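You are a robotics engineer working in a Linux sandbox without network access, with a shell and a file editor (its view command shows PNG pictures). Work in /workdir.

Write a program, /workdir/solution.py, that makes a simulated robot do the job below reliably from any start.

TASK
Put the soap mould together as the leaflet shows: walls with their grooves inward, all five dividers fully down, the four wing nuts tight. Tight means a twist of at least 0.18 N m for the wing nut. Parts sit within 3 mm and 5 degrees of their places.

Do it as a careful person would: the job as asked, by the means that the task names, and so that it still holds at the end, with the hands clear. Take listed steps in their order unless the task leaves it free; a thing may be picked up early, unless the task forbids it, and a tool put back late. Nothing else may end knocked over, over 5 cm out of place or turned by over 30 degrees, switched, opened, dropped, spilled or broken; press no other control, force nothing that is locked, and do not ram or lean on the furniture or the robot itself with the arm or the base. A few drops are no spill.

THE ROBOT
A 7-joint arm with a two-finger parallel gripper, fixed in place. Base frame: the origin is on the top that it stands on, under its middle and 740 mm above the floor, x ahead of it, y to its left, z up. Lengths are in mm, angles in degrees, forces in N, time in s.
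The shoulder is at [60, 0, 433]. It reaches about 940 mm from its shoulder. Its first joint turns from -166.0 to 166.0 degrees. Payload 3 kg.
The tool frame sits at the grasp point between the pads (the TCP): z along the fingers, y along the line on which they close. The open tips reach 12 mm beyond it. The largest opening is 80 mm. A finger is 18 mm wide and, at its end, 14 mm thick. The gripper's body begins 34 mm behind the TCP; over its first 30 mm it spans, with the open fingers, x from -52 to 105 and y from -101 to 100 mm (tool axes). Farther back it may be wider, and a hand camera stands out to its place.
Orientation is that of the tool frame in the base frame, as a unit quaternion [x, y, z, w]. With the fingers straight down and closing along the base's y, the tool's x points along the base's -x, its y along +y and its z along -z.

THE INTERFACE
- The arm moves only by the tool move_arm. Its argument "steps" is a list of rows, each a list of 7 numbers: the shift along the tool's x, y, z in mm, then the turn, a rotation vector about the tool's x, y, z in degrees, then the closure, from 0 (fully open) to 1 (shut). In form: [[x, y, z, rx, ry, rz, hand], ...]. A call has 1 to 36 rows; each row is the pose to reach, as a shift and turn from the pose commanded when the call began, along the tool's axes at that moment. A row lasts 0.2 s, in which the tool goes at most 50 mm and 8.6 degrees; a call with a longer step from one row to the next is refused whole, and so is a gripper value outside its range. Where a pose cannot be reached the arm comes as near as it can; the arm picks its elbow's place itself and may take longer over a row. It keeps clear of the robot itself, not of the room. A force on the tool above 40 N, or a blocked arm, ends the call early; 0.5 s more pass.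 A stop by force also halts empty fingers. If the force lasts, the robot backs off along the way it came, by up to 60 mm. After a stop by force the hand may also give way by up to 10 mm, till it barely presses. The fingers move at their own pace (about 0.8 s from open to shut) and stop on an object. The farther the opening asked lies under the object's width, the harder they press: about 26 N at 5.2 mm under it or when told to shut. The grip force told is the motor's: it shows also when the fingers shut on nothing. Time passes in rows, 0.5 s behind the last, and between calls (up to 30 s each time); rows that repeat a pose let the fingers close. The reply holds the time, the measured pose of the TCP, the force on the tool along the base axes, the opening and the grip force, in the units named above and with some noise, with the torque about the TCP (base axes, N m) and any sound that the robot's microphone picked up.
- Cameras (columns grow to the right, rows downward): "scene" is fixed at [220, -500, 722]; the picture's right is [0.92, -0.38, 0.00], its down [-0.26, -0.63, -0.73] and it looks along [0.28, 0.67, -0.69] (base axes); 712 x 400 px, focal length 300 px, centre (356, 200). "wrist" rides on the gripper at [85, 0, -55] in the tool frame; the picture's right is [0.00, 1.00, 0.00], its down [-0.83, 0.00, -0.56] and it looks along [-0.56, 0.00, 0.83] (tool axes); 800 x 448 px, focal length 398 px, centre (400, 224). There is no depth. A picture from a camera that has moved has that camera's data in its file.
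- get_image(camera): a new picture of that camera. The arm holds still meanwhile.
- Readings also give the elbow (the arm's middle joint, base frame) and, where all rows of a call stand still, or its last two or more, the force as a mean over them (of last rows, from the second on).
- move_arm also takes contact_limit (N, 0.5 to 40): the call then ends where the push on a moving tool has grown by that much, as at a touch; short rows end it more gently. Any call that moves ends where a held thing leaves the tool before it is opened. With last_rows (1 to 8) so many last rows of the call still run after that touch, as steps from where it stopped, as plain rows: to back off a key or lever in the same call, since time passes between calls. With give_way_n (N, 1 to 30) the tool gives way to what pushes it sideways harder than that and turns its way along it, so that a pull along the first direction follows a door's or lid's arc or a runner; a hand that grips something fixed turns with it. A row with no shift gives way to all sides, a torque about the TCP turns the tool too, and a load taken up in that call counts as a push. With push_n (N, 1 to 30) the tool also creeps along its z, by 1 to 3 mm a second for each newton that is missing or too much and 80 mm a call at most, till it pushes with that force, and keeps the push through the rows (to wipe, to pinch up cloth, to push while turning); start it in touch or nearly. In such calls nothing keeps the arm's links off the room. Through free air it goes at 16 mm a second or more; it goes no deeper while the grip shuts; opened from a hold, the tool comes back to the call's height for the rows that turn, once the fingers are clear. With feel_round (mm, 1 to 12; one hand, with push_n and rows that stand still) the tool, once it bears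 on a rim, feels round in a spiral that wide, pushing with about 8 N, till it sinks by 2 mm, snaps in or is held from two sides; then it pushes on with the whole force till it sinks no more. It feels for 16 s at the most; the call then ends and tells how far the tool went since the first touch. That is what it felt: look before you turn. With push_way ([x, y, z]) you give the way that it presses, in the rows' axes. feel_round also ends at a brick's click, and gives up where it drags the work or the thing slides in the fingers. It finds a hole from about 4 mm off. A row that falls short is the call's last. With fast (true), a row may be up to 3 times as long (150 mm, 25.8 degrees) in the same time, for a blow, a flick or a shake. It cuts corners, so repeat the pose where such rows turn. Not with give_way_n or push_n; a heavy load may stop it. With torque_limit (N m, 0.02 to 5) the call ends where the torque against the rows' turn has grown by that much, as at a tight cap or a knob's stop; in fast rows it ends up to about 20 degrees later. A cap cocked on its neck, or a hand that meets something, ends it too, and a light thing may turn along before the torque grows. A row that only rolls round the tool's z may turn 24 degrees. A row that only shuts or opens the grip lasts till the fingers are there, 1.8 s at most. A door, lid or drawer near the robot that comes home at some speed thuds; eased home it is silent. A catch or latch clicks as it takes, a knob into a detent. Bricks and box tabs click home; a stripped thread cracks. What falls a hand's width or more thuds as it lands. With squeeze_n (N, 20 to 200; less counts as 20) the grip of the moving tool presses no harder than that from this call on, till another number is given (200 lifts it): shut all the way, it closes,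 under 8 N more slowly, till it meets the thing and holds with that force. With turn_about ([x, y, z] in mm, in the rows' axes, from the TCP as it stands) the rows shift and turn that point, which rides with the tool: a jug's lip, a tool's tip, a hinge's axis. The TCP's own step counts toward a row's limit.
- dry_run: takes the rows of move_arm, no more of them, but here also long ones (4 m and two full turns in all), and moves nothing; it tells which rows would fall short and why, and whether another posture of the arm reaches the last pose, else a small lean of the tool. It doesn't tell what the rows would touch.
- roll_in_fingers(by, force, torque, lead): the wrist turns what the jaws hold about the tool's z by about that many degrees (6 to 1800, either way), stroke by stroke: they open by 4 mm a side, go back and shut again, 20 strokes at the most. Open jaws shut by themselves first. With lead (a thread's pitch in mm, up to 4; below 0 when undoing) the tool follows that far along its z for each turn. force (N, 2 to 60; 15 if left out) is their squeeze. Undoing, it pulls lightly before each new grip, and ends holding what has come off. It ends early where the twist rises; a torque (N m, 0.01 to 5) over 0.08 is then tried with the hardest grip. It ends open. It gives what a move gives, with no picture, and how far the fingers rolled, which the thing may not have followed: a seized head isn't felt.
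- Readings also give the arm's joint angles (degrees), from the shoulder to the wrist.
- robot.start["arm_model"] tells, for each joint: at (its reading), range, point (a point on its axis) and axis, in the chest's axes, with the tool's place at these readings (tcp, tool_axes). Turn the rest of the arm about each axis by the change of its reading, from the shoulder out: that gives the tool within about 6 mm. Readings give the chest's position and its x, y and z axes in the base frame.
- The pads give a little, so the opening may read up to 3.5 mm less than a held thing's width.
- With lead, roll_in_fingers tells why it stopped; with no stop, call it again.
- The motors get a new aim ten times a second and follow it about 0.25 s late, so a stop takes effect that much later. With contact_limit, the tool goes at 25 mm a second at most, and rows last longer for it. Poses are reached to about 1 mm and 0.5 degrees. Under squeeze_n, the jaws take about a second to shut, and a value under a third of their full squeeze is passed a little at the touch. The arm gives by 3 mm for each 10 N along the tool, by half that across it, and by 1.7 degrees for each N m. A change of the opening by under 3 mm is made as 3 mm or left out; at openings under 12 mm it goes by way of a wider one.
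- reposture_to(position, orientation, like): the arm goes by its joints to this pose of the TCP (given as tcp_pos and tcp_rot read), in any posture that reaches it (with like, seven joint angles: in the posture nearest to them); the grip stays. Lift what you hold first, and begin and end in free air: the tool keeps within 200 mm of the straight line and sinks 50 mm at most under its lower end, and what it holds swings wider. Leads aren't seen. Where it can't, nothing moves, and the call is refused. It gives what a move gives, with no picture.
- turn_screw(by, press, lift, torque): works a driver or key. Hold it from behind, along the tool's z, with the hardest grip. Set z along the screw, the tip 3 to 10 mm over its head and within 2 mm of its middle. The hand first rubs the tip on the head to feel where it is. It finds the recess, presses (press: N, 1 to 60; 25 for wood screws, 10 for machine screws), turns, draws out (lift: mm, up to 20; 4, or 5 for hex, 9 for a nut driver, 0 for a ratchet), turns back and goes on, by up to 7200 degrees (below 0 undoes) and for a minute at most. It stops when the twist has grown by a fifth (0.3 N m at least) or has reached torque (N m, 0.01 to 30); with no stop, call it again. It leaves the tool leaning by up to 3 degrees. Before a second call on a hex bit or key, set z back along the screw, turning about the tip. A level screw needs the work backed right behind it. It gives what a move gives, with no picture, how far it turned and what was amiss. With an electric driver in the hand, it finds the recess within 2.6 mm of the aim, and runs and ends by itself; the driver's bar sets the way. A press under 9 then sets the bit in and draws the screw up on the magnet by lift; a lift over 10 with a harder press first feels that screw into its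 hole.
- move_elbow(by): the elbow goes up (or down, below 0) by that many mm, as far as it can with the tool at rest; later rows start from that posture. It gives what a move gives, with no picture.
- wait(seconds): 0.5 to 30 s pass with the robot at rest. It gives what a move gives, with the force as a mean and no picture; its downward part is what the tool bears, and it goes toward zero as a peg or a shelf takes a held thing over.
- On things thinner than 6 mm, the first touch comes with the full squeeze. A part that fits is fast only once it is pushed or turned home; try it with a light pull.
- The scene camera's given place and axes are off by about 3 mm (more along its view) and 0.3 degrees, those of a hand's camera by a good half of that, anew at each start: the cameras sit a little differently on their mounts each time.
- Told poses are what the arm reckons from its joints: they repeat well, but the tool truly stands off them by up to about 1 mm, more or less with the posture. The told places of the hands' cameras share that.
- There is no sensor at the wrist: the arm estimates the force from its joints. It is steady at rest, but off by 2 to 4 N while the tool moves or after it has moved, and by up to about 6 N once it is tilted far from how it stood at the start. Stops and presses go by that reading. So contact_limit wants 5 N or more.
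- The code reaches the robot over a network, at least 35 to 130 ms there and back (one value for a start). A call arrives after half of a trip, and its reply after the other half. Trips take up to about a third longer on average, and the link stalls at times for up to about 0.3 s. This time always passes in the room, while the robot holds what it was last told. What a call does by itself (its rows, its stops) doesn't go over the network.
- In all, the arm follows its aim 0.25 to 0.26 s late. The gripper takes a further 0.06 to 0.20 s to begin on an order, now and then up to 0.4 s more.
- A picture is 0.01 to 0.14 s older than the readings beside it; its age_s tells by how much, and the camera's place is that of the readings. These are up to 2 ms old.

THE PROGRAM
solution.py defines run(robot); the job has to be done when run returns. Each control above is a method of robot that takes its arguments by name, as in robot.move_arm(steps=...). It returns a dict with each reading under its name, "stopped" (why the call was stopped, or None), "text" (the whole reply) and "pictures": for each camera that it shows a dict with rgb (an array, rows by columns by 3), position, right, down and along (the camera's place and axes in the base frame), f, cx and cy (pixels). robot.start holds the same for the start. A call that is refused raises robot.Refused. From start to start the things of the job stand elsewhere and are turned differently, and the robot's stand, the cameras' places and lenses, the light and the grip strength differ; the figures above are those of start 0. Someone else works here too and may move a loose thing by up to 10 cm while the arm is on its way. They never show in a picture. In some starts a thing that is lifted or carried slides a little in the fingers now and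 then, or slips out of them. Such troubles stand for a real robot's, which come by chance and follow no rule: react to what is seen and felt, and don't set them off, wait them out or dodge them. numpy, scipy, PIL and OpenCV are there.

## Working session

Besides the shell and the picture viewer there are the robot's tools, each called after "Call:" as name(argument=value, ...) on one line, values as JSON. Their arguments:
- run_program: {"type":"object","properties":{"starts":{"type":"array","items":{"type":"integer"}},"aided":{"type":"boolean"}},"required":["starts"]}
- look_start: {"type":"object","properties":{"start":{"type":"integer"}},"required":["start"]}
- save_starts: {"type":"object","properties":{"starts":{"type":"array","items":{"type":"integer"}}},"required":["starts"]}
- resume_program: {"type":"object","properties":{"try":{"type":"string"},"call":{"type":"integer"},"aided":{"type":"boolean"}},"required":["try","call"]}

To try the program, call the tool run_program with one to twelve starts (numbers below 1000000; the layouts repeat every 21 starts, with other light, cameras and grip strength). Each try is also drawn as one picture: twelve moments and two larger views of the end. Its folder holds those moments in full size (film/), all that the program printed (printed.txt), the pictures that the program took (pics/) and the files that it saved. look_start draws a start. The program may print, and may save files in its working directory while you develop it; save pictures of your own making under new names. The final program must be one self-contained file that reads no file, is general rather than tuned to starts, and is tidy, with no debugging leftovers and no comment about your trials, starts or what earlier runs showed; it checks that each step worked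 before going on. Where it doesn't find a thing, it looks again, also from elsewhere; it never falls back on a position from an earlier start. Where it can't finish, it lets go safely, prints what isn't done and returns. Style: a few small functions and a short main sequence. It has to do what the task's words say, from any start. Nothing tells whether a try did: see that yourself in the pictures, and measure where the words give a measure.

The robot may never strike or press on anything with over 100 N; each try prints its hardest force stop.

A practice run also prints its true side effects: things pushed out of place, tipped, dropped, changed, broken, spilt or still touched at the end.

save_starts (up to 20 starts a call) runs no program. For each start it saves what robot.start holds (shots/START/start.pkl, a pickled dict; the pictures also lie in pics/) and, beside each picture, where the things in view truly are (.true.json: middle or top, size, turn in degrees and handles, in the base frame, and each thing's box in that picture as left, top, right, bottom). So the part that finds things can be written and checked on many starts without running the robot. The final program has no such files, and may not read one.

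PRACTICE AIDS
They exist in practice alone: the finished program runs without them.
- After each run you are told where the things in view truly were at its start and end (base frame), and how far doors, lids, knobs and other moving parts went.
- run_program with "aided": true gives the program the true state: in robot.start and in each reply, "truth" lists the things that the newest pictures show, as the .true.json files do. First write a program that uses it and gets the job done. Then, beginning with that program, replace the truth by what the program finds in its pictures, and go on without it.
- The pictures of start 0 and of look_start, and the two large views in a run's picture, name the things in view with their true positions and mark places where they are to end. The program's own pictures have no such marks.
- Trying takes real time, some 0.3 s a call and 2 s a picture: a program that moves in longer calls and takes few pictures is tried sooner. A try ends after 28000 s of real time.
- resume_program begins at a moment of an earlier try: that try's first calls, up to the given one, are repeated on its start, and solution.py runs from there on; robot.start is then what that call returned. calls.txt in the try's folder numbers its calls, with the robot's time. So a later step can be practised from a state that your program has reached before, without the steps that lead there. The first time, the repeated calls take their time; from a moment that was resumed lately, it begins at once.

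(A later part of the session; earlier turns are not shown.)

```bash
cd /workdir; sed -n 620,1090p tidy.py
```

```text
    def overlook(self):
        picture = self.robot.get_image(camera="scene")["pictures"]["scene"]
        return View(picture, camera_pose(picture), np.eye(4), None)

    def reaches(self, *poses):
        """Can the tool go through these poses in one posture?"""
        joints = None
        for pose in poses:
            joints = self.chain.solve(pose, joints)
            if joints is None or any(gap(pose, other) < 30 for other in self.shunned):
                return False
        return True


# ---------------------------------------------------------------- finding things

def plan_views(views, centre, radius, height, cell, others=()):
    """A grid on a level round centre, and each view's colours there with where they are valid."""
    steps = np.arange(-radius, radius, cell)
    grid = np.stack([*np.meshgrid(centre[0] + steps, centre[1] + steps), np.full((len(steps),) * 2, height)], -1)
    maps = []
    for view in views:
        pixels = view.project(grid).clip(-50, 5000)
        valid = view.inside(pixels) & (view.sample(pixels, view.unhidden(others)) > 0.9)
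        maps.append((view.sample(pixels, view.light) ** (1 / GAMMA), valid))
    return grid, maps


def edge_field(colours, faint=0.02):
    """Edges as complex numbers: the angle is twice the normal's, the size goes up to 1."""
    light = np.log(colours + 20)
    slope = (cv2.Sobel(light, -1, 1, 0) + 1j * cv2.Sobel(light, -1, 0, 1)) / 8
    return np.square(slope).sum(2) / (np.square(abs(slope)).sum(2) + 3 * faint ** 2)


def likeness(colours, hue):
    """How clearly colours have this hue (0 to 1); no hue means any colour."""
    if hue is None:
        return np.ones(colours.shape[:-1])
    chroma = colours @ np.exp(2j * np.pi * np.arange(3) / 3) / (colours.max(-1) + 10)
    return ((abs(chroma) - 0.15) / 0.1).clip(0, 1) * ((26 - abs(wrap(np.angle(chroma, deg=True) - hue))) / 8).clip(0, 1)


def peaks(image, apart, count):
    """The places of the highest local peaks."""
    found = np.argwhere((image >= ndimage.maximum_filter(image, 2 * apart + 1)) & (image > 0.01))
    return sorted(map(tuple, found), key=lambda at: -image[at])[:count]


def outline_matches(shape, rest, hue, views, centre, radius, count, cell=2.0):
    """Poses, turned from rest about the vertical, at which the shape's top outline best matches the pictures."""
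    points, tangents = carry(rest, shape.points), shape.tangents @ rest[:3, :3].T
    level = abs(tangents[:, 2]) < 0.1
    heights = points[level, 2].round()
    height = max(set(heights), key=lambda h: (heights == h).sum() + 2 * (h - heights.min()))
    top, middle = level & (abs(points[:, 2] - height) < 1), carry(rest, shape.middle)
    spots, normals = (points[top, :2] - middle[:2]) @ (1, 1j) / cell, tangents[top, :2] @ (1j, -1)
    half = fft.next_fast_len(int(radius / cell + abs(spots).max()))
    grid, maps = plan_views(views, centre, half * cell, height, cell)
    field = sum(edge_field(colours) * ndimage.maximum_filter(likeness(colours, hue), 3) * valid for colours, valid in maps)
    field = ndimage.gaussian_filter(field / (sum(valid for _, valid in maps) + 0.3), 0.8)
    spectrum, best, yaws = fft.fft2(field.astype(np.complex64)), np.zeros(field.shape), np.zeros(field.shape)
    for yaw in range(0, 180, 2):
        spin, kernel = np.exp(1j * np.radians(yaw)), np.zeros(field.shape, np.complex64)
        at = np.round(spots * spin)
        np.add.at(kernel, (at.imag.astype(int), at.real.astype(int)), np.square(normals * spin) / len(at))
        score = fft.ifft2(spectrum * fft.fft2(kernel).conj()).real
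        yaws[score > best], best = yaw, np.maximum(score, best)
    best[norm(grid[..., :2] - centre[:2], axis=2) > radius] = 0
    return [shift(*grid[at][:2]) @ turn(z=yaws[at]) @ shift(*-middle[:2]) @ rest for at in peaks(best, 3, count)]


def candidates(shape, rests, hue, views, centre, radius, count, others=(), slack=(5, 5, 4, 4, 4, 4), flips=(0,)):
    """Things of this shape that the pictures may show, each with its support, the likeliest first."""
    things = [Thing(shape, pose @ turn(z=flip)) for rest in rests
              for pose in outline_matches(shape, rest, hue, views, centre, radius, count) for flip in flips]
    return ranked(things, views, slack, others, (8, 6, 4, 3, 2, 2, 1.5))


def ranked(guesses, views, slack, others=(), reaches=(6, 4, 3, 2, 1.5, 1.5)):
    """Fits each guess; returns them with their supports, the likeliest first."""
    return sorted([(guess, fit(guess, views, slack, others, reaches)) for guess in guesses], key=lambda pair: -pair[1])


def mean_clue(points, views, maps):
    """For each point the mean of the maps, over the pictures that show it."""
    total = count = 0
    for view, values in zip(views, maps):
        pixels = view.project(points).clip(-50, 5000)
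        found = ndimage.map_coordinates(values, pixels.T[::-1], order=0)
        total, count = total + found, count + view.inside(pixels, 0)
    return total / (count + 0.5)


def covering_poses(shape, spots, views, maps):
    """Poses of the shape's middle near the spots at which it covers most of the maps: one for each roll, the best first."""
    random, size = np.random.default_rng(0), np.ptp(shape.corners, axis=0)
    rows = np.c_[random.choice(spots, 20000), random.uniform((0, -15, 0), (180, 15, 360), (20000, 3))]
    for spread in (8, 6, 4, 3, 2, 1.5, 1, 1):
        turns = Rotation.from_euler("ZYX", rows[:, 3:], degrees=True).as_matrix()
        rows[:, 2] = np.maximum(rows[:, 2], BOARD_TOP - ((shape.corners - shape.middle) @ turns[:, 2].T).min(0))
        points, scores = rows[:, None, :3] + (shape.body - shape.middle) @ turns.transpose(0, 2, 1), 0
        for view, values in zip(views, maps):
            if view.inside(view.project(spots)).any():
                area = abs(np.einsum("nij,ni->nj", turns, unit(view.camera[:3, 3] - rows[:, :3]))) @ (1 / size)
                covered = view.sample(view.project(points).clip(-9, 5000), np.pad(values[1:-1, 1:-1], 1))
                scores = scores + area * covered.mean(1)
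        order = np.argsort(-scores)
        groups = [order[rows[order, 5] % 360 // 24 == group][:10] for group in range(15)]
        best = sorted([(scores[group[0]], rows[group[0]]) for group in groups if len(group)], key=lambda pair: -pair[0])
        rows = np.repeat(rows[np.concatenate(groups)], 50, axis=0)
        rows += random.normal(size=rows.shape) * spread * (0.7, 0.7, 0.7, 0.5, 0.5, 1.5)
    return [shift(*row[:3]) @ turn(z=row[3]) @ turn(y=row[4]) @ turn(x=row[5]) for _, row in best]


def specks(views, centre, radius, height, others, count):
    """Places where the pictures show something small, with edges in all directions."""
    grid, maps = plan_views(views, centre, radius, height, 1.0, others)
    total = 0
    for colours, valid in maps:
        field = edge_field(colours, 0.03) * valid
        total = total + (ndimage.gaussian_filter(abs(field), 6) - abs(ndimage.gaussian_filter(field, 6))) * valid
    score = ndimage.gaussian_filter(total / (sum(valid for _, valid in maps) + 0.3), 2)
    return [(grid[at], score[at]) for at in peaks(score, 12, count)]


def resting(shape, rotation, ground=BOARD_TOP):
    """The shape so turned, lying on the ground with its middle over the origin."""
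    middle = carry(rotation, shape.middle)
    return shift(-middle[0], -middle[1], ground - carry(rotation, shape.corners)[:, 2].min()) @ rotation


NUT_RESTS = [turn(x=tilted) @ turn(z=rolled) for tilted, rolled in
             ((0, 0), (99, 0), (117, 0), (94, 17), (94, -17), (142, 0), (142, 31), (142, -31), (178, 0))]


def fit_nut(spot, views, others, grounds=(BOARD_TOP, 0)):
    """The nut near spot in the pose that suits the pictures best, and its support."""
    views = [view for view in views if view.clear(np.array([spot]), others)[0]]
    views = sorted(views, key=lambda view: norm(view.camera[:3, 3] - spot))[:4]
    if not views:
        return None, 0.0
    scales = [view.focal / norm(view.camera[:3, 3] - spot) for view in views]
    steps = np.arange(-6, 6.1, 1.2)
    offsets = box(steps, steps, grounds)
    fields = [ndimage.gaussian_filter(edge_field(view.rgb, 0.03), 0.8 * scale) * scale for view, scale in zip(views, scales)]
    fields = [np.dstack([field.real, field.imag]).astype(np.float32) for field in fields]
    guesses = []
    for rest, yaw in itertools.product(NUT_RESTS, range(0, 360, 12)):
        pose, scores = shift(*spot[:2]) @ turn(z=yaw) @ resting(NUT, rest, 0), 0
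        for view, field in zip(views, fields):
            points, _, normals = (values[::2] for values in view.edges(Thing(NUT, pose), bare=True))
            found = view.sample(view.project(carry(pose, points) + offsets[:, None]), field) @ (1, 1j)
            scores = scores + (found * np.square(normals @ (1, -1j))).real.mean(1)
        guesses += [(scores[at].max(), shift(*offsets[at][scores[at].argmax()]) @ pose)
                    for at in (offsets[:, 2] == ground for ground in grounds)]
    nuts = [Thing(NUT, pose) for _, pose in sorted(guesses, key=lambda guess: -guess[0])[:16]]
    reaches = np.maximum(np.mean(scales) * np.array([2.5, 2, 1.5, 1, 1, 0, 0]), 1.5)
    return ranked(nuts, views, (3, 3, 3, 15, 15, 15), others, reaches)[0]


# ---------------------------------------------------------------- what stands where

def block(xs, ys, zs):
    """The edges and the solid of a box."""
    rim = [(xs[0], ys[0]), (xs[1], ys[0]), (xs[1], ys[1]), (xs[0], ys[1])]
    return prism(layer(rim, 2, zs[0]), layer(rim, 2, zs[1])), box(xs, ys, zs)


def blocks(*boxes, spacing=8.0):
    lines, solids = zip(*[block(*sides) for sides in boxes])
    return Shape(sum(lines, []), solids, spacing=spacing)


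HAND = blocks(((-22, 22), (-101, 101), (-110, -34)), ((-52, -22), (-18, 18), (-80, -37)),
              ((72, 95), (-21, 21), (-82, -48)), ((22, 106), (-21, 21), (-90, -62)),
              ((-45, 45), (-45, 45), (-250, -100)), ((-30, 30), (-90, 0), (-150, -110)))
JAWS = {side: blocks(((-9, 9), (0, side * 14), (-12, 12)), ((-10, 10), (side * 8, side * 20), (-24, -12)),
                     ((-11, 11), (side * 8, side * 26), (-34, -24)), spacing=3) for side in (-1, 1)}
PLINTH = Thing(blocks(((-150, 152), (-140, 220), (0, 102)), ((-100, 135), (-95, 95), (100, 400)), spacing=12), np.eye(4))
WRIST = blocks(((-65, 65),) * 3, spacing=15)
BOARD = blocks(((-360, 360), (-105, 215), (-BOARD_TOP, 0)))
RACK = blocks(((-7, 7), (-9, 9), (0, 12)), spacing=4)
LEAFLET = blocks(((-290, 290), (-200, 0), (0, 320)), spacing=12)


class Kind:
    """A sort of part.

    entry: the height over the base where it enters; seats: its poses on the base; spots: where (x, z) to grip its faces;
    holds: for taking it when it has fallen, the axis to close along, the width there and the points to grip;
    rack: how far from its middle its rack holds it; ledge (dividers): how far off the middle the wall along it stands.
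    """

    def __init__(self, name, shape, hue, thickness, entry, seats, spots, holds, rack=None, ledge=None):
        self.name, self.shape, self.hue, self.thickness, self.entry = name, shape, hue, thickness, entry
        self.seats, self.spots, self.rack, self.ledge = seats, spots, rack, ledge
        self.holds, self.is_wall = holds + [(1, thickness, [(x, 0, z) for x, z in spots])], ledge is None


KINDS = [
    Kind("long wall", LONG_WALL, 35, 18, STUD_HEIGHT, [turn(z=yaw) @ shift(y=-WALL_Y) for yaw in (0, 180)],
         [(x, z) for x in (0, 24, -24, 48, -48, 72, -72) for z in (35, 40)],
         [(2, WALL_HEIGHT, box(range(-108, 109, 24), (0,), (22.5,)))]),
    Kind("end wall", END_WALL, 35, 8, WALL_HEIGHT, [turn(z=yaw) @ shift(y=-END_X) for yaw in (90, -90)],
         [(x, 37) for x in (0, 15, -15, 35, -35, 52, -52)],
         [(2, WALL_HEIGHT, box((0, 15, -15, 35, -35, 52, -52), (0,), (22.5,)))], 45),
    Kind("long divider", LONG_DIVIDER, 187, 3, WALL_HEIGHT, [shift(y=y) for y in (-LONG_Y, LONG_Y)],
         [(0, 37), (24, 50), (-24, 50), (68, 37), (-68, 37)],
         [(0, 28, box((24, -24), (0,), (55,))), (2, 61, box((24, -24), (0,), (30.5,))),
          (2, 44, box((72, -72), (0,), (22,)))], 71, STUD_Y),
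    Kind("cross divider", CROSS_DIVIDER, 358, 3, WALL_HEIGHT, [shift(x) @ turn(z=90) for x in (0, CROSS_X, -CROSS_X)],
         [(0, 50), (43, 37), (-43, 37)],
         [(0, 28, [(0, 0, 55)]), (2, 61, [(0, 0, 30.5)]), (2, 44, box((43, -43), (0,), (22,)))], 45, END_X + 1),
]


def distance(first, second):
    """About how far two things are apart."""
    relative = inv(second.pose) @ first.pose
    return min(second.shape.depth(carry(relative, first.shape.probes)).min(),
               first.shape.depth(carry(inv(relative), second.shape.probes)).min())


def near(first, second, margin):
    """Do the things' bounding boxes come within margin of each other?"""
    (low, high), (other_low, other_high) = first.bounds, second.bounds
    return (low < other_high + margin).all() and (other_low < high + margin).all()


def overlap(first, second, depth=1.0):
    return near(first, second, 0) and distance(first, second) < -depth


def is_clear(thing, others, margin):
    return all(not near(thing, other, margin) or distance(thing, other) > margin for other in others)


class Held:
    """The shape in the fingers, and the tool's pose on it: as it was taken, and as last measured."""

    def __init__(self, shape, grip):
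        self.shape, self.taken, self.grip = shape, grip, grip


class Bench:
    """The base, the parts on it and the loose ones."""

    def __init__(self, arm):
        self.arm, self.base, self.board, self.held = arm, None, None, None
        self.seated, self.loose, self.unsure, self.leaflet, self.racks = [], [], [], [], []
        self.muddled, self.trouble = True, None

    @property
    def mould(self):
        return [self.base] + [Thing(shape, self.base.pose @ pose) for shape, pose in self.seated]

    @property
    def things(self):
        return self.mould + self.loose

    @property
    def nuts(self):
        return [thing for thing in self.loose if thing.shape is NUT]

    @property
    def cruise(self):
        """A height at which the tool passes over everything on the board."""
        tops = [thing.bounds[1][2] for thing in self.loose + self.unsure]
        return max([CRUISE] + [top + 90 for top in tops if top > 100])

    def admits(self, *poses):
        """Can the tool go through these poses, with the wrist clear of everything at the last one?"""
        if not self.arm.reaches(*poses):
            return False
        joints = self.arm.chain.solve(poses[-1]) if tilt(poses[-1] @ DOWN) > 40 else None
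        if joints is None:
            return tilt(poses[-1] @ DOWN) <= 40
        wrist = Thing(WRIST, shift(*self.arm.chain.forward(joints)[1][5]))
        return wrist.bounds[0][2] > 25 and is_clear(wrist, [*self.things, *self.leaflet, PLINTH], 10)

    def room(self, tool, opening, but=None, also=(), margin=15):
        """How far the hand stays from everything; its fingers may touch the thing given as but."""
        fingers = [Thing(JAWS[side], tool @ shift(y=side * opening / 2)) for side in (-1, 1)]
        hand = Thing(HAND, tool)
        least = min(margin, hand.bounds[0][2] - BOARD_TOP)
        things = [*self.things, *self.unsure, *self.leaflet, *self.racks, *also, PLINTH]
        for piece, thing in itertools.product([hand] + fingers, things):
            if least > 0 and (piece is hand or thing is not but) and near(piece, thing, least):
                least = min(least, distance(piece, thing))
        return least

    def look_round(self, target, distance, count, but=None):
        """Pictures of target from different sides, as many as can be had up to count."""
        arm, views, others = self.arm, [], [thing for thing in self.things if thing is not but]
        poses = [arm.facing(target, distance, yaw, lean) for yaw in range(0, 360, 30) for lean in (5, 20, 35)]
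        while poses and len(views) < count:
            def merit(pose):
                eye = (pose @ arm.mount)[:3, 3]
                apart = min([0.7 * distance] + [norm(eye - view.camera[:3, 3]) for view in views])
                return 300 * apart / distance - gap(arm.aim, pose) / 10 + eye[2] / distance * 100
            pose = poses.pop(int(np.argmax([merit(pose) for pose in poses])))
            line = np.linspace(target + (0, 0, 3), (pose @ arm.mount)[:3, 3], 60)
            hidden = any(thing.shape.depth(carry(inv(thing.pose), line)).min() < 2 for thing in others)
            if (distance > 300 or not hidden) and self.room(pose, 80) > 12 and arm.reaches(lifted(pose, CRUISE), pose):
                arm.travel(pose, self.cruise)
                views.append(arm.look())
        return views

    def free_seats(self, kind):
        taken = [pose[:2, 3] for shape, pose in self.seated if shape is kind.shape]
        return [seat for seat in kind.seats if all(norm(seat[:2, 3] - place) > 10 for place in taken)]

    def missing(self, kind):
        return len(self.free_seats(kind)) - sum(thing.shape is kind.shape for thing in self.loose)

    def refit_mould(self, views, held=(), poses=None, slack=(2, 2, 0.5, 0.05, 0.05, 1)):
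        """Fits the base with its walls and dividers, from each of the poses; returns the best support."""
        shape = Assembly([(BASE, np.eye(4))] + [member for member in self.seated if member[0] is not NUT])
        guesses = [Thing(shape, pose) for pose in poses or [self.base.pose]]
        whole, score = ranked(guesses, views, slack, self.loose + list(held))[0]
        self.base.pose = whole.pose
        return score


class Assembly:
    """Shapes at poses, taken as one shape."""

    def __init__(self, members):
        self.members = members
        self.corners = np.vstack([carry(pose, shape.corners) for shape, pose in members])

    def outline(self, eye):
        outlines = [(shape.outline(carry(inv(pose), eye)), pose) for shape, pose in self.members]
        return (np.vstack([carry(pose, points) for (points, _), pose in outlines]),
                np.vstack([tangents @ pose[:3, :3].T for (_, tangents), pose in outlines]))

    def hides(self, points, eye, skin=0.15):
        hidden = np.zeros(len(points), bool)
        for shape, pose in self.members:
            hidden[~hidden] = shape.hides(carry(inv(pose), points[~hidden]), carry(inv(pose), eye), skin)
        return hidden


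# ---------------------------------------------------------------- looking over the bench

def base_poses(views, centre, radius, ahead, others=()):
    """Poses at which the pictures may show the base, with its x axis about along ahead, and their supports."""
    found = candidates(BASE, [shift(z=BOARD_TOP + BASE_HEIGHT)], None, views, centre, radius, 6, others,
                       slack=(8, 8, 0.3, 0.05, 0.05, 3))
    return [(base.pose @ turn(z=180 * (base.pose[:2, 0] @ ahead(base.middle[:2]) < 0)), score) for base, score in found]


def find_base(bench):
    """Finds the base from high over the table; the board under it and the leaflet behind it follow from that."""
    arm = bench.arm
    arm.go(lifted(arm.pose, 400))
    side, views = bearing(arm.pose[:3, 3]), [arm.overlook()]
    eye = carry(shift(*SHOULDER) @ turn(z=side), (440, 0, 540))
    for yaw, lean in ((0, 0), (60, 25), (-60, 25), (0, 25)):
        if arm.reaches(arm.facing(eye, 0, side + yaw, lean)):
            arm.travel(arm.facing(eye, 0, side + yaw, lean), 380)
            views.append(arm.look())
        pose, score = base_poses(views, np.array([400.0, 0.0]), 600, lambda place: place - SHOULDER)[0]
        if score > 0.45:
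            bench.base, bench.board = Thing(BASE, pose), pose @ shift(z=-BASE_HEIGHT)
            bench.leaflet = [Thing(LEAFLET, bench.board @ shift(0, -148, -BOARD_TOP) @ turn(x=29.5))]
            return
    raise Trouble("the base of the mould is not to be seen")


def follow_base(bench, views, held=()):
    """Finds the base anew near where it was."""
    ahead = bench.base.pose[:2, 0]
    poses = [pose for pose, _ in base_poses(views, bench.base.middle, 130, lambda _: ahead, bench.loose + list(held))]
    score = bench.refit_mould(views, held, poses + [bench.base.pose])
    if score < 0.35:
        raise Trouble("the base of the mould is not where it was")


def overview(bench):
    """Pictures of the whole board from high up, and of its middle from closer by."""
    arm, views = bench.arm, []
    high = [(x, y, 480, 0, lean) for x, y, lean in ((-220, 0, 0), (-60, 110, 0), (130, 0, 10), (300, 90, 25))]
    close = [(150, 120, 270, 0, 20), (60, 100, 270, 180, 15), (20, 120, 270, 90, 0),
             (-120, 120, 270, 90, 25), (-60, 90, 270, -60, 10)]
    for x, y, away, yaw, lean in high + close:
        pose = arm.facing(carry(bench.board, (x, y, BASE_HEIGHT)), away, heading(bench.board) + yaw, lean)
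        if arm.reaches(pose) and bench.room(pose, 80) > 10:
            arm.travel(pose, max(380 if away > 300 else 190, bench.cruise))
            views.append(arm.look())
    return views


def colour_clues(bench, kind, views):
    """For each picture a map: 1 where it shows the kind's colour on no known thing, below 0 where it shows no part."""
    twins = [thing for thing in bench.things if any(other.shape is thing.shape and other.hue == kind.hue for other in KINDS)]
    maps = []
    for view in views:
        hues = {hue: likeness(view.light ** (1 / GAMMA), hue) > 0.3 for hue in {other.hue for other in KINDS}}
        fresh = hues[kind.hue] * view.unhidden(twins, 3)
        if kind.is_wall:  # the table is of wood, too
            fresh *= 1 - view.unhidden([Thing(BOARD, bench.board)], 1)
        maps.append(cv2.GaussianBlur(fresh - ~np.any(list(hues.values()), axis=0) * view.unhidden(), (0, 0), 1.5))
    return maps


def fits_in(bench, part, depth):
    """Is the part near the board, and inside nothing else by more than depth?"""
    nearby = (abs(carry(inv(bench.board), part.middle) - (0, 55, 0)) < (450, 220, 150)).all()
    return nearby and not any(overlap(part, other, depth) for other in bench.things)


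def weighed(found, views, maps):
    """Parts with their supports, less where the pictures show no part there, and the share that has their colour."""
    clues = [mean_clue(carry(part.pose, part.shape.body), views, maps) for part, _ in found]
    rated = [(part, score + clue.clip(None, 0).mean(), clue.clip(0, None).mean())
             for (part, score), clue in zip(found, clues)]
    return sorted(rated, key=lambda entry: -entry[1] - 0.2 * entry[2] - 0.02 * entry[0].pose[2, 2])


def resting_parts(bench, kind, views, rests, earlier=()):
    """What may be missing parts: where they were earlier, and wherever they may rest in one of these ways."""
    found = candidates(kind.shape, rests, kind.hue, views, bench.board[:3, 3], 500, 3 * bench.missing(kind) + 2,
                       bench.things, flips=(0, 180) if kind.is_wall else (0,))
    earlier = [part for part in earlier if part.shape is kind.shape]
    found += ranked(earlier, views, (2, 2, 1, 1, 1, 1), bench.things, (3, 2, 1.5))
    return weighed(found, views, colour_clues(bench, kind, views))


def find_standing(bench, kind, views, earlier):
    """Takes in the parts that plainly stand upright; returns the doubtful ones."""
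    doubtful = []
    for part, score, colour in resting_parts(bench, kind, views, [shift(z=BOARD_TOP)], earlier):
        if bench.missing(kind) and score > 0.35 and fits_in(bench, part, 1):
            sure = tilt(part.pose) < 8 and score > (0.48 if colour > 0.3 else 0.58)
            (bench.loose if sure else doubtful).append(part)
    return doubtful


def coloured_spots(bench, kind, views):
    """The places over the board where the pictures best show the kind's colour on no known thing."""
    spots = carry(bench.board, box(range(-420, 421, 6), range(-150, 280, 6), range(0, 100, 6)))
    clues = mean_clue(spots, views, colour_clues(bench, kind, views))
    return spots[clues > max(0.55, np.sort(clues)[-600])]


def find_fallen(bench, kind, views, doubtful):
    """Looks closely for a missing part in any pose, where the pictures show its outline or its colour."""
    rests = [turn(x=90), turn(x=-90)] + [turn(y=90), turn(y=-90)] * kind.is_wall
    found = resting_parts(bench, kind, views, [resting(kind.shape, rest) for rest in rests], doubtful)
    likely = [part for part, score, _ in found if score > 0.35 and fits_in(bench, part, 3)][:4]
    spots = coloured_spots(bench, kind, views)
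    places = [part.middle for part in likely[:1]]
    if len(spots) > 40 and all(norm(np.median(spots, axis=0)[:2] - place[:2]) > 70 for place in places):
        places.append(np.median(spots, axis=0))
    bench.unsure = likely[:1]
    close = [view for place in places for view in bench.look_round(place, 310, 5 - len(places))]
    if not close:
        return False
    maps = colour_clues(bench, kind, views + close)
    poses = [shift(z=drop) @ part.pose @ shift(*kind.shape.middle) for part in likely for drop in (0, -4, -8)]
    poses += covering_poses(kind.shape, spots, views + close, maps)[:8] if len(spots) > 40 else []
    turns = [turn(x=roll) @ turn(z=flip) for roll in (0, 180) for flip in (0, 180)] if kind.is_wall else [turn()]
    guesses = [Thing(kind.shape, pose @ turned @ shift(*-kind.shape.middle)) for pose in poses for turned in turns]
    found = weighed(ranked(guesses, close, (4, 4, 4, 10, 3, 3), bench.things, (9, 6, 4, 3, 2, 2, 1.5)), views + close, maps)
    best = [part for part, score, _ in found if score > 0.42 and fits_in(bench, part, 3)][:1]
    bench.loose, bench.unsure = bench.loose + best, bench.unsure * (not best)
    return bool(best)
```

```bash
cd /workdir; sed -n 1090,1560p tidy.py
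```

```text
def find_nuts(bench, views, earlier):
    """Takes in the nuts that the pictures plainly show; if some are missing, it looks closely where they may be."""
    wanted, doubtful = len(STUDS) - sum(shape is NUT for shape, _ in bench.seated), []
    others = bench.things + bench.leaflet + bench.racks
    for spot, _ in specks(views, carry(bench.board, (0, 80, 0)), 460, BOARD_TOP + 5, others, 12):
        if len(bench.nuts) < wanted:
            nut, score = fit_nut(spot, views, bench.things)
            if score > 0.3 and not any(overlap(nut, other) for other in bench.things):
                (bench.loose if score > 0.5 else doubtful).append(nut)
    for nut in [thing for thing in earlier if thing.shape is NUT] + doubtful:
        if len(bench.nuts) < wanted and is_clear(nut, bench.nuts, 0) and look_at_nut(bench, nut):
            bench.loose += [nut] * is_clear(nut, bench.nuts, -1)


def adjust(bench, views, by_fingers):
    """Fits all walls and dividers, the base and the pictures' poses to each other; returns the camera's mount."""
    parts = [part for part in bench.things[1:] if part.shape is not NUT]
    bench.base.pose = shift(*bench.base.pose[:2, 3], BOARD_TOP + BASE_HEIGHT) @ turn(z=heading(bench.base.pose))
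    slacks = [(4, 4, 2 if by_fingers else 0.3, 0.05, 0.05, 1.5)] + [(2, 2, 2, 1, 0.5, 1)] * len(parts)
    mount = calibrate(views, [bench.base] + parts, slacks, by_fingers)
    rise = shift(z=BOARD_TOP + BASE_HEIGHT - bench.base.pose[2, 3])
    for thing in [bench.base] + parts:
        thing.pose = rise @ thing.pose
    for view in views:
        view.tool = rise @ view.tool
    return mount


def survey(bench):
    """Finds out afresh where everything is, and how the camera sits on the hand."""
    bench.arm.jaws(80)
    if bench.base is None:
        find_base(bench)
    views, earlier = overview(bench), bench.loose + bench.unsure
    bench.loose, bench.unsure = [], []
    follow_base(bench, views)
    adjust(bench, views, False)
    doubtful = [part for kind in KINDS[::-1] if bench.missing(kind) for part in find_standing(bench, kind, views, earlier)]
    bench.arm.mount = adjust(bench, views, True)
    for kind in KINDS[::-1]:
        while bench.missing(kind) and find_fallen(bench, kind, views, doubtful):
            pass
    bench.racks = bench.racks or [Thing(RACK, part.pose @ shift(side * kind.rack)) for kind in KINDS for side in (-1, 1)
                                  for part in bench.loose if part.shape is kind.shape and kind.rack and tilt(part.pose) < 10]
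    find_nuts(bench, views, earlier)


# ---------------------------------------------------------------- picking up and setting down

def tip_depth(tool):
    """How far the fingertips reach under the TCP."""
    return 12 * abs(tool[2, 2]) + 9 * abs(tool[2, 0])


def ground_under(thing):
    """The height of the table, the board, the base or the walls, whichever the thing rests on."""
    levels = np.cumsum([0, BOARD_TOP, BASE_HEIGHT, WALL_HEIGHT])
    return levels[max((levels < thing.bounds[0][2] + 4).sum() - 1, 0)]


def pinching(point, ground, rotation):
    """The tool's pose, so turned, with its fingertips just off the ground and point well on its pads."""
    tool = shift(point[0], point[1], ground + 0.8 + tip_depth(rotation)) @ rotation
    offsets = np.arange(-12, 12.1, 0.5)[:, None] * unit(rotation[:3, 0] * (1, 1, 0))
    inside = carry(inv(tool), point - offsets)
    return shift(*offsets[np.argmax(np.minimum(9 - abs(inside[:, 0]), 12 - inside[:, 2]) - 0.1 * abs(inside[:, 0]))]) @ tool


def can_go(bench, tool, opening, but=None, also=()):
    """Can the tool come down to that pose without touching anything?"""
    heights = range(0, 76 if tilt(tool @ DOWN) > 5 else 1, 15)
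    return (bench.arm.chain.may_reach(tool)
            and all(bench.room(shift(z=height) @ tool, opening, but, also, 2) > 1.5 for height in heights)
            and bench.admits(shift(z=115) @ tool, tool))


def touch_down(arm, goal, gap=0.7):
    """Lowers the tool onto what lies near goal's height, and lifts it off by gap."""
    arm.go(shift(z=12) @ goal, contact_limit=8)
    for _ in range(2):
        arm.line(shift(z=-4) @ goal, step=3, contact_limit=5)
        if arm.pose[2, 3] < goal[2, 3] + 0.5:
            break
    height = arm.pose[2, 3] - goal[2, 3] + gap
    for attempt in range(5):
        arm.checked(arm.follow([shift(z=height + 2 + attempt / 3) @ goal, shift(z=height) @ goal]))
        if abs(arm.pose[2, 3] - goal[2, 3] - height) < 0.4:
            break


def look_again(bench, thing, slack, least):
    """Corrects the thing's pose by a picture from where the hand is; returns the picture."""
    view, others = bench.arm.look(), [other for other in bench.things if other is not thing]
    for reaches in ((6, 4, 3, 2, 1.5, 1.5), (16, 12, 9, 6, 4, 3, 2, 1.5, 1.5)):
        guess = Thing(thing.shape, thing.pose)
        score = fit(guess, [view], slack, others, reaches)
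        if score > least:
            thing.pose = guess.pose
            return view
    raise Trouble("a part is not where it was")


def pinch(bench, thing, tool, opening, on_ground):
    """Takes the thing up with the tool at that pose, after a last look at it; a pose that fails is shunned."""
    arm, before = bench.arm, thing.pose
    arm.jaws(opening)
    arm.travel(shift(z=115) @ tool, bench.cruise)
    arm.go(shift(z=45) @ tool)
    view, point = look_again(bench, thing, (1.5, 1.5, 1.5, 1, 1, 1), 0.33), carry(tool, (0, 0, 8))
    moved, sight = carry(thing.pose @ inv(before), point) - point, unit(point - view.camera[:3, 3])
    thing.pose = shift(*-sight * (moved @ sight)) @ thing.pose
    tool = shift(*(moved - sight * (moved @ sight))[:2]) @ tool
    arm.shunned.append(tool)
    if on_ground:
        touch_down(arm, tool)
    else:
        arm.go(tool, contact_limit=8)
    arm.jaws(0)
    if arm.opening < 1:
        raise Trouble("the fingers missed a part")
    arm.shunned.pop()
    bench.loose.remove(thing)
    bench.held = Held(thing.shape, inv(thing.pose) @ arm.pose)
    arm.go(shift(z=20) @ tool, step=5)


def set_down(bench, pose):
    """Lowers the held thing to that pose and lets go; it is loose again."""
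    arm, held = bench.arm, bench.held
    tool = pose @ held.grip
    arm.go(shift(z=12) @ tool, contact_limit=8)
    arm.line(tool if held.shape is NUT else shift(z=-3) @ tool, step=2, contact_limit=5)
    if arm.opening < 1:
        raise Trouble("a part has slipped out of the fingers")
    arm.jaws(arm.opening + (7 if abs(held.grip[0, 1]) > 0.9 and held.shape is not NUT else 16))
    bench.held = None
    bench.loose.append(Thing(held.shape, pose))
    back = shift(z=20) @ tool if held.shape is NUT else tool @ shift(z=-40)
    arm.go(back, lifted(back, max(tool[2, 3] + 115, bench.cruise)))
    return bench.loose[-1]


# ---------------------------------------------------------------- walls and dividers

class Grasp:
    """A way to take a part by its faces: the tool's pose on it, and how far closing the jaws tips the part over."""

    def __init__(self, kind, spot, flip, pitch, tip, roll):
        self.grip = shift(spot[0], 0, spot[1]) @ turn(z=flip) @ DOWN @ turn(y=pitch)
        edge = shift(y=-np.sign(roll or tip) * kind.thickness / 2)
        self.tipped = edge @ turn(x=tip) @ inv(edge)
        self.opening = kind.thickness + 16 + 1.2 * abs(tip)
        self.cost = abs(spot[0]) / 20 + abs(pitch) / 8 + abs(tip) / 5 + kind.spots.index(spot) / 50
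        self.slant = 0

    def way(self, part):
        """The tool's poses from off the part's top to the part."""
        return [part.pose @ offset @ self.tipped @ self.grip for offset in (shift(self.slant, 0, 110), shift(z=18), shift())]


def stage(pose):
    """0 for a part that stands upright, 1 for one on its end, 2 for one that lies."""
    return 0 if tilt(pose) < 25 else 1 if abs(pose[2, 0]) > 0.7 else 2


def plan_grasp(bench, kind, part, quick=False):
    """The simplest grasp, and a seat for it, that the arm reaches with room to spare; or None."""
    if tilt(part.pose) > 62:
        return None
    roll = 0 if abs(part.pose[2, 1]) < 0.14 else np.sign(part.pose[2, 1])
    may_tip = kind.shape is LONG_WALL and not quick
    tips = np.arange(-28, 29, 4) if may_tip else -roll * np.arange(0, 1 + 28 * abs(roll), 7)
    spots, pitches = (kind.spots[:5], (-18, 0, 18)) if quick else (kind.spots, range(-30, 31, 6))
    grasps = [Grasp(kind, *how, roll) for how in itertools.product(spots, (0, 180), pitches, tips)]
    seats = [seat @ turn(z=yaw) for yaw in ((0,) if kind.is_wall else (0, 180)) for seat in bench.free_seats(kind)]
    least, best = np.inf, None
    for grasp in sorted(grasps, key=lambda grasp: grasp.cost):
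        if grasp.cost >= least:
            break
        tool = grasp.way(part)[-1]
        if not bench.arm.chain.may_reach(tool):
            continue
        room = bench.room(tool, grasp.opening, part)
        cost = grasp.cost + max(8 - room, 0) / 2
        if room < 1.5 or cost >= least or bench.room(tool, kind.thickness, part, margin=1) < 0:
            continue
        outward = np.sign(part.pose[:2, 0] @ (tool[:2, 3] - SHOULDER))
        for grasp.slant in outward * np.array([0, 30, 55, 75]):
            way = grasp.way(part)
            if bench.admits(*way) and (not stage(part.pose) or bench.admits(shift(z=30) @ way[0], way[0]) and all(
                    bench.room(pose, grasp.opening, part) > 1.5 for pose in straight(tool, way[0], 20))):
                places = [(seat, bench.base.pose @ seat @ grasp.grip) for seat in seats]
                seat = next((seat for seat, place in places if bench.room(place, kind.thickness + 12) > 3
                             and bench.arm.reaches(shift(z=80) @ place, place)), None)
                least, best = (least, best) if seat is None else (cost, (grasp, seat))
                break
    return best


def take(bench, kind, part, grasp):
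    """Grips the part and lifts it."""
    arm = bench.arm
    arm.jaws(grasp.opening)
    arm.travel(grasp.way(part)[0], bench.cruise)
    look_again(bench, part, (1, 3, 3, 3, 0.5, 0.5) if tilt(part.pose) > 10 else (3, 3, 0.5, 0.3, 0.3, 1.5), 0.42)
    way = grasp.way(part)
    arm.go(way[0])
    arm.go(*way[1:], contact_limit=10)
    arm.jaws(0)
    if not max(kind.thickness - 3.5, 1) < arm.opening < kind.thickness + 2:
        raise Trouble(f"the fingers missed the {kind.name}")
    bench.loose.remove(part)
    bench.held = Held(kind.shape, grasp.grip)
    way = [shift(z=height) @ way[2] for height in (110, 18)] if stage(part.pose) else way
    arm.checked(arm.follow(straight(arm.aim, way[1], 6) + straight(way[1], way[0], 30)))


def in_fingers(view, held, pitches):
    """The held part as the picture shows it, its support, and whether it has slid since it was taken."""
    part = Thing(held.shape, view.tool @ inv(held.taken))
    fit(part, [view], (0, 0.5, 0, 0.3, 0, 0.5), reaches=(5, 4, 3, 2))
    grip, marks = inv(part.pose) @ view.tool, Thing(held.shape.marks, part.pose)
    score = fit(marks, [view], (0.4, 0, 0.4, 0, 0.3, 0), reaches=(5, 4, 3, 2, 2))
    guesses = [Thing(marks.shape, shift(z=-drop) @ view.tool @ turn(y=pitch) @ inv(grip))
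               for drop in range(-3, 16, 3) for pitch in pitches]
    slid, slid_score = ranked(guesses, [view], (1, 0, 2, 0, 2, 0), reaches=(8, 5, 3, 2, 2))[0]
    has_slid = slid_score > score + 0.12 and gap(slid.pose @ grip, view.tool) > 3
    part.pose = slid.pose if has_slid else marks.pose
    score = fit(part, [view], (0, 0.3, 0, 0.2, 0, 0.3), reaches=(3, 2, 2))
    free = Thing(held.shape, view.tool @ inv(held.taken))
    free_score = fit(free, [view], (1, 0.5, 1, 0.3, 0.5, 0.5), reaches=(14, 10, 7, 5, 3, 2, 2))
    return (free, free_score, True) if free_score > score + 0.08 else (part, score, has_slid)


def see_held(bench, pitches=(0, -4, 4, -8, 8)):
    """Measures how the part sits in the fingers; returns the picture and the part in it."""
    arm, held = bench.arm, bench.held
    if arm.opening < 1:
        raise Trouble("a part has slipped out of the fingers")
    view = arm.look()
    part, score, has_slid = in_fingers(view, held, pitches)
    if score < 0.35:
        raise Trouble("a part is not to be seen in the fingers")
    held.grip = inv(part.pose) @ view.tool
    held.taken = held.grip if has_slid else held.taken
    return view, part


def hover(bench, seat, height, see):
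    """Brings the held thing over its seat and measures both; looks from higher up if the base has moved."""
    arm = bench.arm
    for _ in range(6):
        goal = bench.base.pose @ shift(z=height) @ seat @ bench.held.grip
        if gap(arm.aim, goal) > 70:
            arm.travel(shift(z=82 - height) @ goal, max(arm.aim[2, 3], bench.cruise))
        else:
            arm.go(lifted(goal, arm.aim[2, 3]), goal, contact_limit=10)
        old = bench.base.pose
        view, thing = see(bench)
        score = bench.refit_mould([view], [thing])
        if score < 0.36:
            bench.base.pose, views = old, []
            for yaw in (0, 180, 90):
                pose = arm.facing(bench.base.middle, 340, heading(bench.board) + yaw, 34)
                if arm.reaches(pose):
                    arm.travel(pose, 220)
                    views.append(arm.look())
            follow_base(bench, views)
        elif gap(arm.aim, bench.base.pose @ shift(z=height) @ seat @ bench.held.grip) < 8:
            return
    raise Trouble("a part could not be brought over its place")


def level(bench, kind, seat):
    """Presses the held divider on the top of a wall, so that it sits straight in the fingers again."""
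    arm, held = bench.arm, bench.held
    ledge = bench.base.pose @ shift(z=WALL_HEIGHT) @ turn(z=heading(seat)) @ shift(y=kind.ledge)
    tool = ledge @ held.taken
    arm.go(lifted(arm.aim, tool[2, 3] + 35))
    arm.go(shift(z=35) @ tool)
    arm.line(shift(z=-15) @ tool, step=3, contact_limit=12)
    held.taken = held.grip = shift(z=arm.pose[2, 3] - tool[2, 3]) @ held.taken
    arm.go(shift(z=25) @ tool)


def blocked_end(bench, seat):
    """Which end of the held divider has stayed up: 1 or -1 along the seat's x, or 0 if it is level."""
    view, held = bench.arm.look(), bench.held
    guesses = [Thing(held.shape, view.tool @ turn(y=pitch) @ inv(held.grip)) for pitch in range(-21, 22, 7)]
    part, _ = ranked(guesses, [view], (1, 0.5, 3, 0.3, 3, 0.5), bench.mould, (8, 5, 3, 2, 2))[0]
    slope = (inv(bench.base.pose @ seat) @ part.pose)[2, 0]
    return np.sign(slope) * (abs(slope) > 0.09)


def insert(bench, kind, seat):
    """Lowers the held part into its seat and lets go of it."""
    arm, aside = bench.arm, 0.0
    for attempt in range(10):
        hover(bench, seat, kind.entry + 8, see_held)
        goal = bench.base.pose @ seat @ shift(aside) @ spiral(attempt) @ bench.held.grip
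        arm.settle(shift(z=kind.entry + 4) @ goal, kind.shape.corners[:, 0].max())
        heights = [*np.arange(kind.entry + 2, kind.entry - 7, -2), 25, 6, 4, 2, 0, -1.5, -3]
        arm.follow([shift(z=height) @ goal for height in heights], contact_limit=10 + attempt)
        if arm.opening < 1:
            break
        if 3 < arm.pose[2, 3] - goal[2, 3] < kind.entry - 10:
            end = 0 if kind.is_wall else blocked_end(bench, seat)
            aside -= 1.5 * end
            if not end:
                arm.line(shift(z=-10) @ goal, step=1.5, contact_limit=27)
        if arm.pose[2, 3] - goal[2, 3] < 4:
            arm.jaws(kind.thickness + 12)
            bench.held = None
            return arm.go(shift(z=80) @ goal)
        if not kind.is_wall:
            level(bench, kind, seat)
    raise Trouble(f"the {kind.name} does not go in")


def check_seated(bench, kind, seat):
    view = bench.arm.look()
    bench.refit_mould([view])
    guesses = [Thing(kind.shape, bench.base.pose @ seat @ shift(z=height)) for height in (0, 5, 10)]
    part, score = ranked(guesses, [view], (0.7, 0.7, 4, 0.5, 3, 0.3), bench.mould)[0]
    ends = carry(inv(bench.base.pose) @ part.pose, [(x, 0, 0) for x in kind.shape.corners[:, 0]])
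    if score < 0.4 or ends[:, 2].max() > 4.5:
        raise Trouble(f"the {kind.name} is not down in its place")
    bench.seated.append((kind.shape, seat))


# ---------------------------------------------------------------- fallen walls and dividers

RESTS = [turn(), turn(y=90), turn(y=-90), turn(x=90), turn(x=-90)]


def rests_for(kind, grip):
    """The ways in which a part so held can be set down, each with a cost: upright, on its end or flat."""
    ways = []
    for rest in RESTS:
        tool = rest @ grip
        steady = stage(rest) != 1 or kind.is_wall and tool[2, 3] + kind.shape.corners[:, 0].max() > 60
        if steady and abs(tool[2, 1]) < 0.5 and tilt(tool @ DOWN) < 62:
            ways.append((70 * stage(rest) + tilt(tool @ DOWN), rest))
    return sorted(ways, key=lambda pair: pair[0])


def part_pinches(bench, kind, part, quick=False):
    """Ways to take a part by two opposite sides, the best first: the tool's pose, its opening and the hold."""
    ways, leans = [], (-55, -40, 40, 55) if quick else range(-60, 61, 5)
    for (axis, width, points), side, lean in itertools.product(kind.holds, (1, -1), leans):
        across = side * part.pose[:3, axis]
        yaw, slope = np.degrees([np.arctan2(-across[0], across[1]), np.arcsin(across[2])])
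        grip = inv(part.pose) @ turn(z=yaw) @ turn(x=slope) @ DOWN @ turn(y=lean)
        slants = list(itertools.product((0, 12, -12, 22, -22), (0, 8, -8))) if axis and not quick else [(0, 0)]
        for point in points if abs(slope) < 35 else ():
            grip[:3, 3] = point
            for (cost, rest), (skew, roll) in itertools.product(rests_for(kind, grip)[:1], slants):
                cost += abs(skew) + 1.5 * abs(roll) + 1.3 * max(abs(lean) - 45, 0) + abs(point[0]) / 6
                cost -= rest[2, 0] * point[0] / 8 + min(part.pose[2, 0] * point[0], 50) / 4
                if not quick or stage(rest) < stage(part.pose):
                    ways.append((cost, (axis, width, point), yaw + skew, slope + roll, lean, skew, roll))
    for _, (axis, width, point), yaw, slope, lean, skew, roll in sorted(ways, key=lambda way: way[0]):
        rotation, place = turn(z=yaw) @ turn(x=slope) @ DOWN @ turn(y=lean), carry(part.pose, point)
        opening = min(width + (12 if axis else 6) + 0.55 * abs(skew), 80)
        fingers = place + np.outer((-1, 1), rotation[:3, 1]) * (opening / 2 + 14)
        board = BOARD_TOP * (BOARD.depth(carry(inv(bench.board), fingers) * (1, 1, 0)).min() < 10)
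        ground = max(max(ground_under(part), board) + place[2] - fingers[:, 2].min(), place[2] - 8)
        bite = place[2] + kind.thickness / 2 - ground - 0.8 - width / 2 * abs(np.sin(np.radians(roll)))
        if bite > min(kind.thickness / 2, 4) - 0.3 + max(abs(skew) - 12, 0):
            tool = pinching(place, ground, rotation)
            if (can_go(bench, tool, opening, part, [part]) and bench.room(tool, opening, None, [part], 1) > 0.7
                    and bench.room(tool, width, part, margin=1) > 0):
                yield tool, opening, (axis, point)


def square_up(held, axis, point):
    """Closing jaws turn the held part until its axis lies along theirs, and centre it."""
    pose = inv(held.grip)
    pose = turn(*np.degrees(np.cross(pose[:3, axis], (0, np.sign(pose[1, axis]), 0)))) @ pose
    held.grip = inv(shift(y=-carry(pose, point)[1]) @ pose)


def see_pinched(bench):
    """Measures a held part that may have swung about the pads."""
    view, held = bench.arm.look(), bench.held
    guesses = [Thing(held.shape, view.tool @ shift(z=8) @ turn(y=pitch) @ shift(z=-8) @ inv(held.grip))
               for pitch in (0, 5, -5, 12, -12, 20, -20, 30, -30, 42, -42, 55, -55)]
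    closing = abs(held.grip[:3, 1]).round()
    firm = 0.3 if held.shape in (LONG_WALL, END_WALL) else 3
    slack = np.r_[3 - 2 * closing, firm + (5 - firm) * closing]
    part, score = ranked(guesses, [view], slack, reaches=(14, 10, 6, 4, 3, 2, 2))[0]
    if bench.arm.opening < 1 or score < 0.35:
        raise Trouble("a part has slipped in the fingers")
    held.grip = inv(part.pose) @ view.tool


def may_be_taken(bench, kind, part):
    """Could the part be taken from there, for its seat or for the next step toward upright?"""
    if not stage(part.pose):
        return plan_grasp(bench, kind, part, quick=True) is not None
    return any(part_pinches(bench, kind, part, quick=True))


def can_release(bench, pose):
    """Can the hand bring its part to that pose, or as near as its fingertips allow, and open?"""
    tool = pose @ bench.held.grip
    return can_go(bench, lifted(tool, BOARD_TOP + tip_depth(tool)), min(bench.arm.opening + 16, 80))


def resting_place(bench, kind):
    """A pose for the held part on a free spot of the board, if possible one from which it can be taken again."""
    grip, hand = bench.held.grip, bench.arm.pose[:2, 3]
    spots = [bench.board @ shift(x, y) for x, y in itertools.product(range(-330, 331, 30), range(-63, 188, 25))]
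    spots.sort(key=lambda spot: norm(spot[:2, 3] - hand) / 3 + abs(norm(spot[:2, 3] - SHOULDER) - 550)
               + abs((inv(bench.board) @ spot)[1, 3] - 100))
    rests = [rest for _, rest in rests_for(kind, grip)]
    for choosy, rest in [*itertools.product((True, False), rests), (False, DOWN @ inv(grip))]:
        for spot, yaw in itertools.product(spots, range(0, 360, 30)):
            part = Thing(kind.shape, spot @ turn(z=yaw) @ resting(kind.shape, rest, 0))
            corners = carry(inv(bench.board) @ part.pose, kind.shape.corners)[:, :2]
            if ((abs(corners - (0, 55)) < (355, 155)).all() and is_clear(part, bench.things + bench.racks, 16)
                    and can_release(bench, part.pose) and (not choosy or may_be_taken(bench, kind, part))):
                return part.pose
    raise Trouble(f"there is no free spot for the {kind.name}")


def put_aside(bench, kind):
    """Sets the held part down on the board, as near to upright as the hand allows."""
    arm, pose = bench.arm, None
    for _ in range(4):
        see_pinched(bench)
        if pose is None or not can_release(bench, pose):
            pose = resting_place(bench, kind)
        above = shift(z=100) @ pose @ bench.held.grip
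        if gap(arm.aim, above) < 15:
            break
        swing = norm(carry(inv(bench.held.grip), kind.shape.corners), axis=1).max()
        arm.travel(above, max(above[2, 3], bench.cruise, swing + 95 if gap(arm.aim, above) > 50 else 0))
    return set_down(bench, pose)


def turn_over(bench, kind, part):
    """Takes up a part that cannot be gripped from its top, and sets it down a step nearer to that."""
    for tool, opening, (axis, point) in part_pinches(bench, kind, part):
        pinch(bench, part, tool, opening, True)
        square_up(bench.held, axis, point)
        bench.arm.go(shift(z=100) @ tool, step=20)
        return put_aside(bench, kind)
    return None


def slid(bench, part, yaw, far):
    """The part slid that way and that far, or until it meets something."""
    others = [(thing, min(distance(part, thing), 0)) for thing in bench.things
              if thing is not part and near(part, thing, far)]
    moved = part
    for _ in range(0, far, 5):
        ahead = Thing(part.shape, shift(*turn(z=yaw)[:3, 0] * 5) @ moved.pose)
        if any(overlap(ahead, thing, 1.2 - depth) for thing, depth in others):
            break
        moved = ahead
    return moved


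def awkwardness(bench, part, moved):
    """How hard the part would be to get at, so moved: too far, too near, off the board or close to others."""
    away = norm(moved.middle[:2] - SHOULDER)
    outside = abs(carry(inv(bench.board), moved.middle)[:2] - (0, 55)) - (310, 120)
    crowd = sum(max(35 - distance(moved, thing), 0) for thing in bench.things
                if thing is not part and thing.shape is not NUT and near(moved, thing, 35))
```

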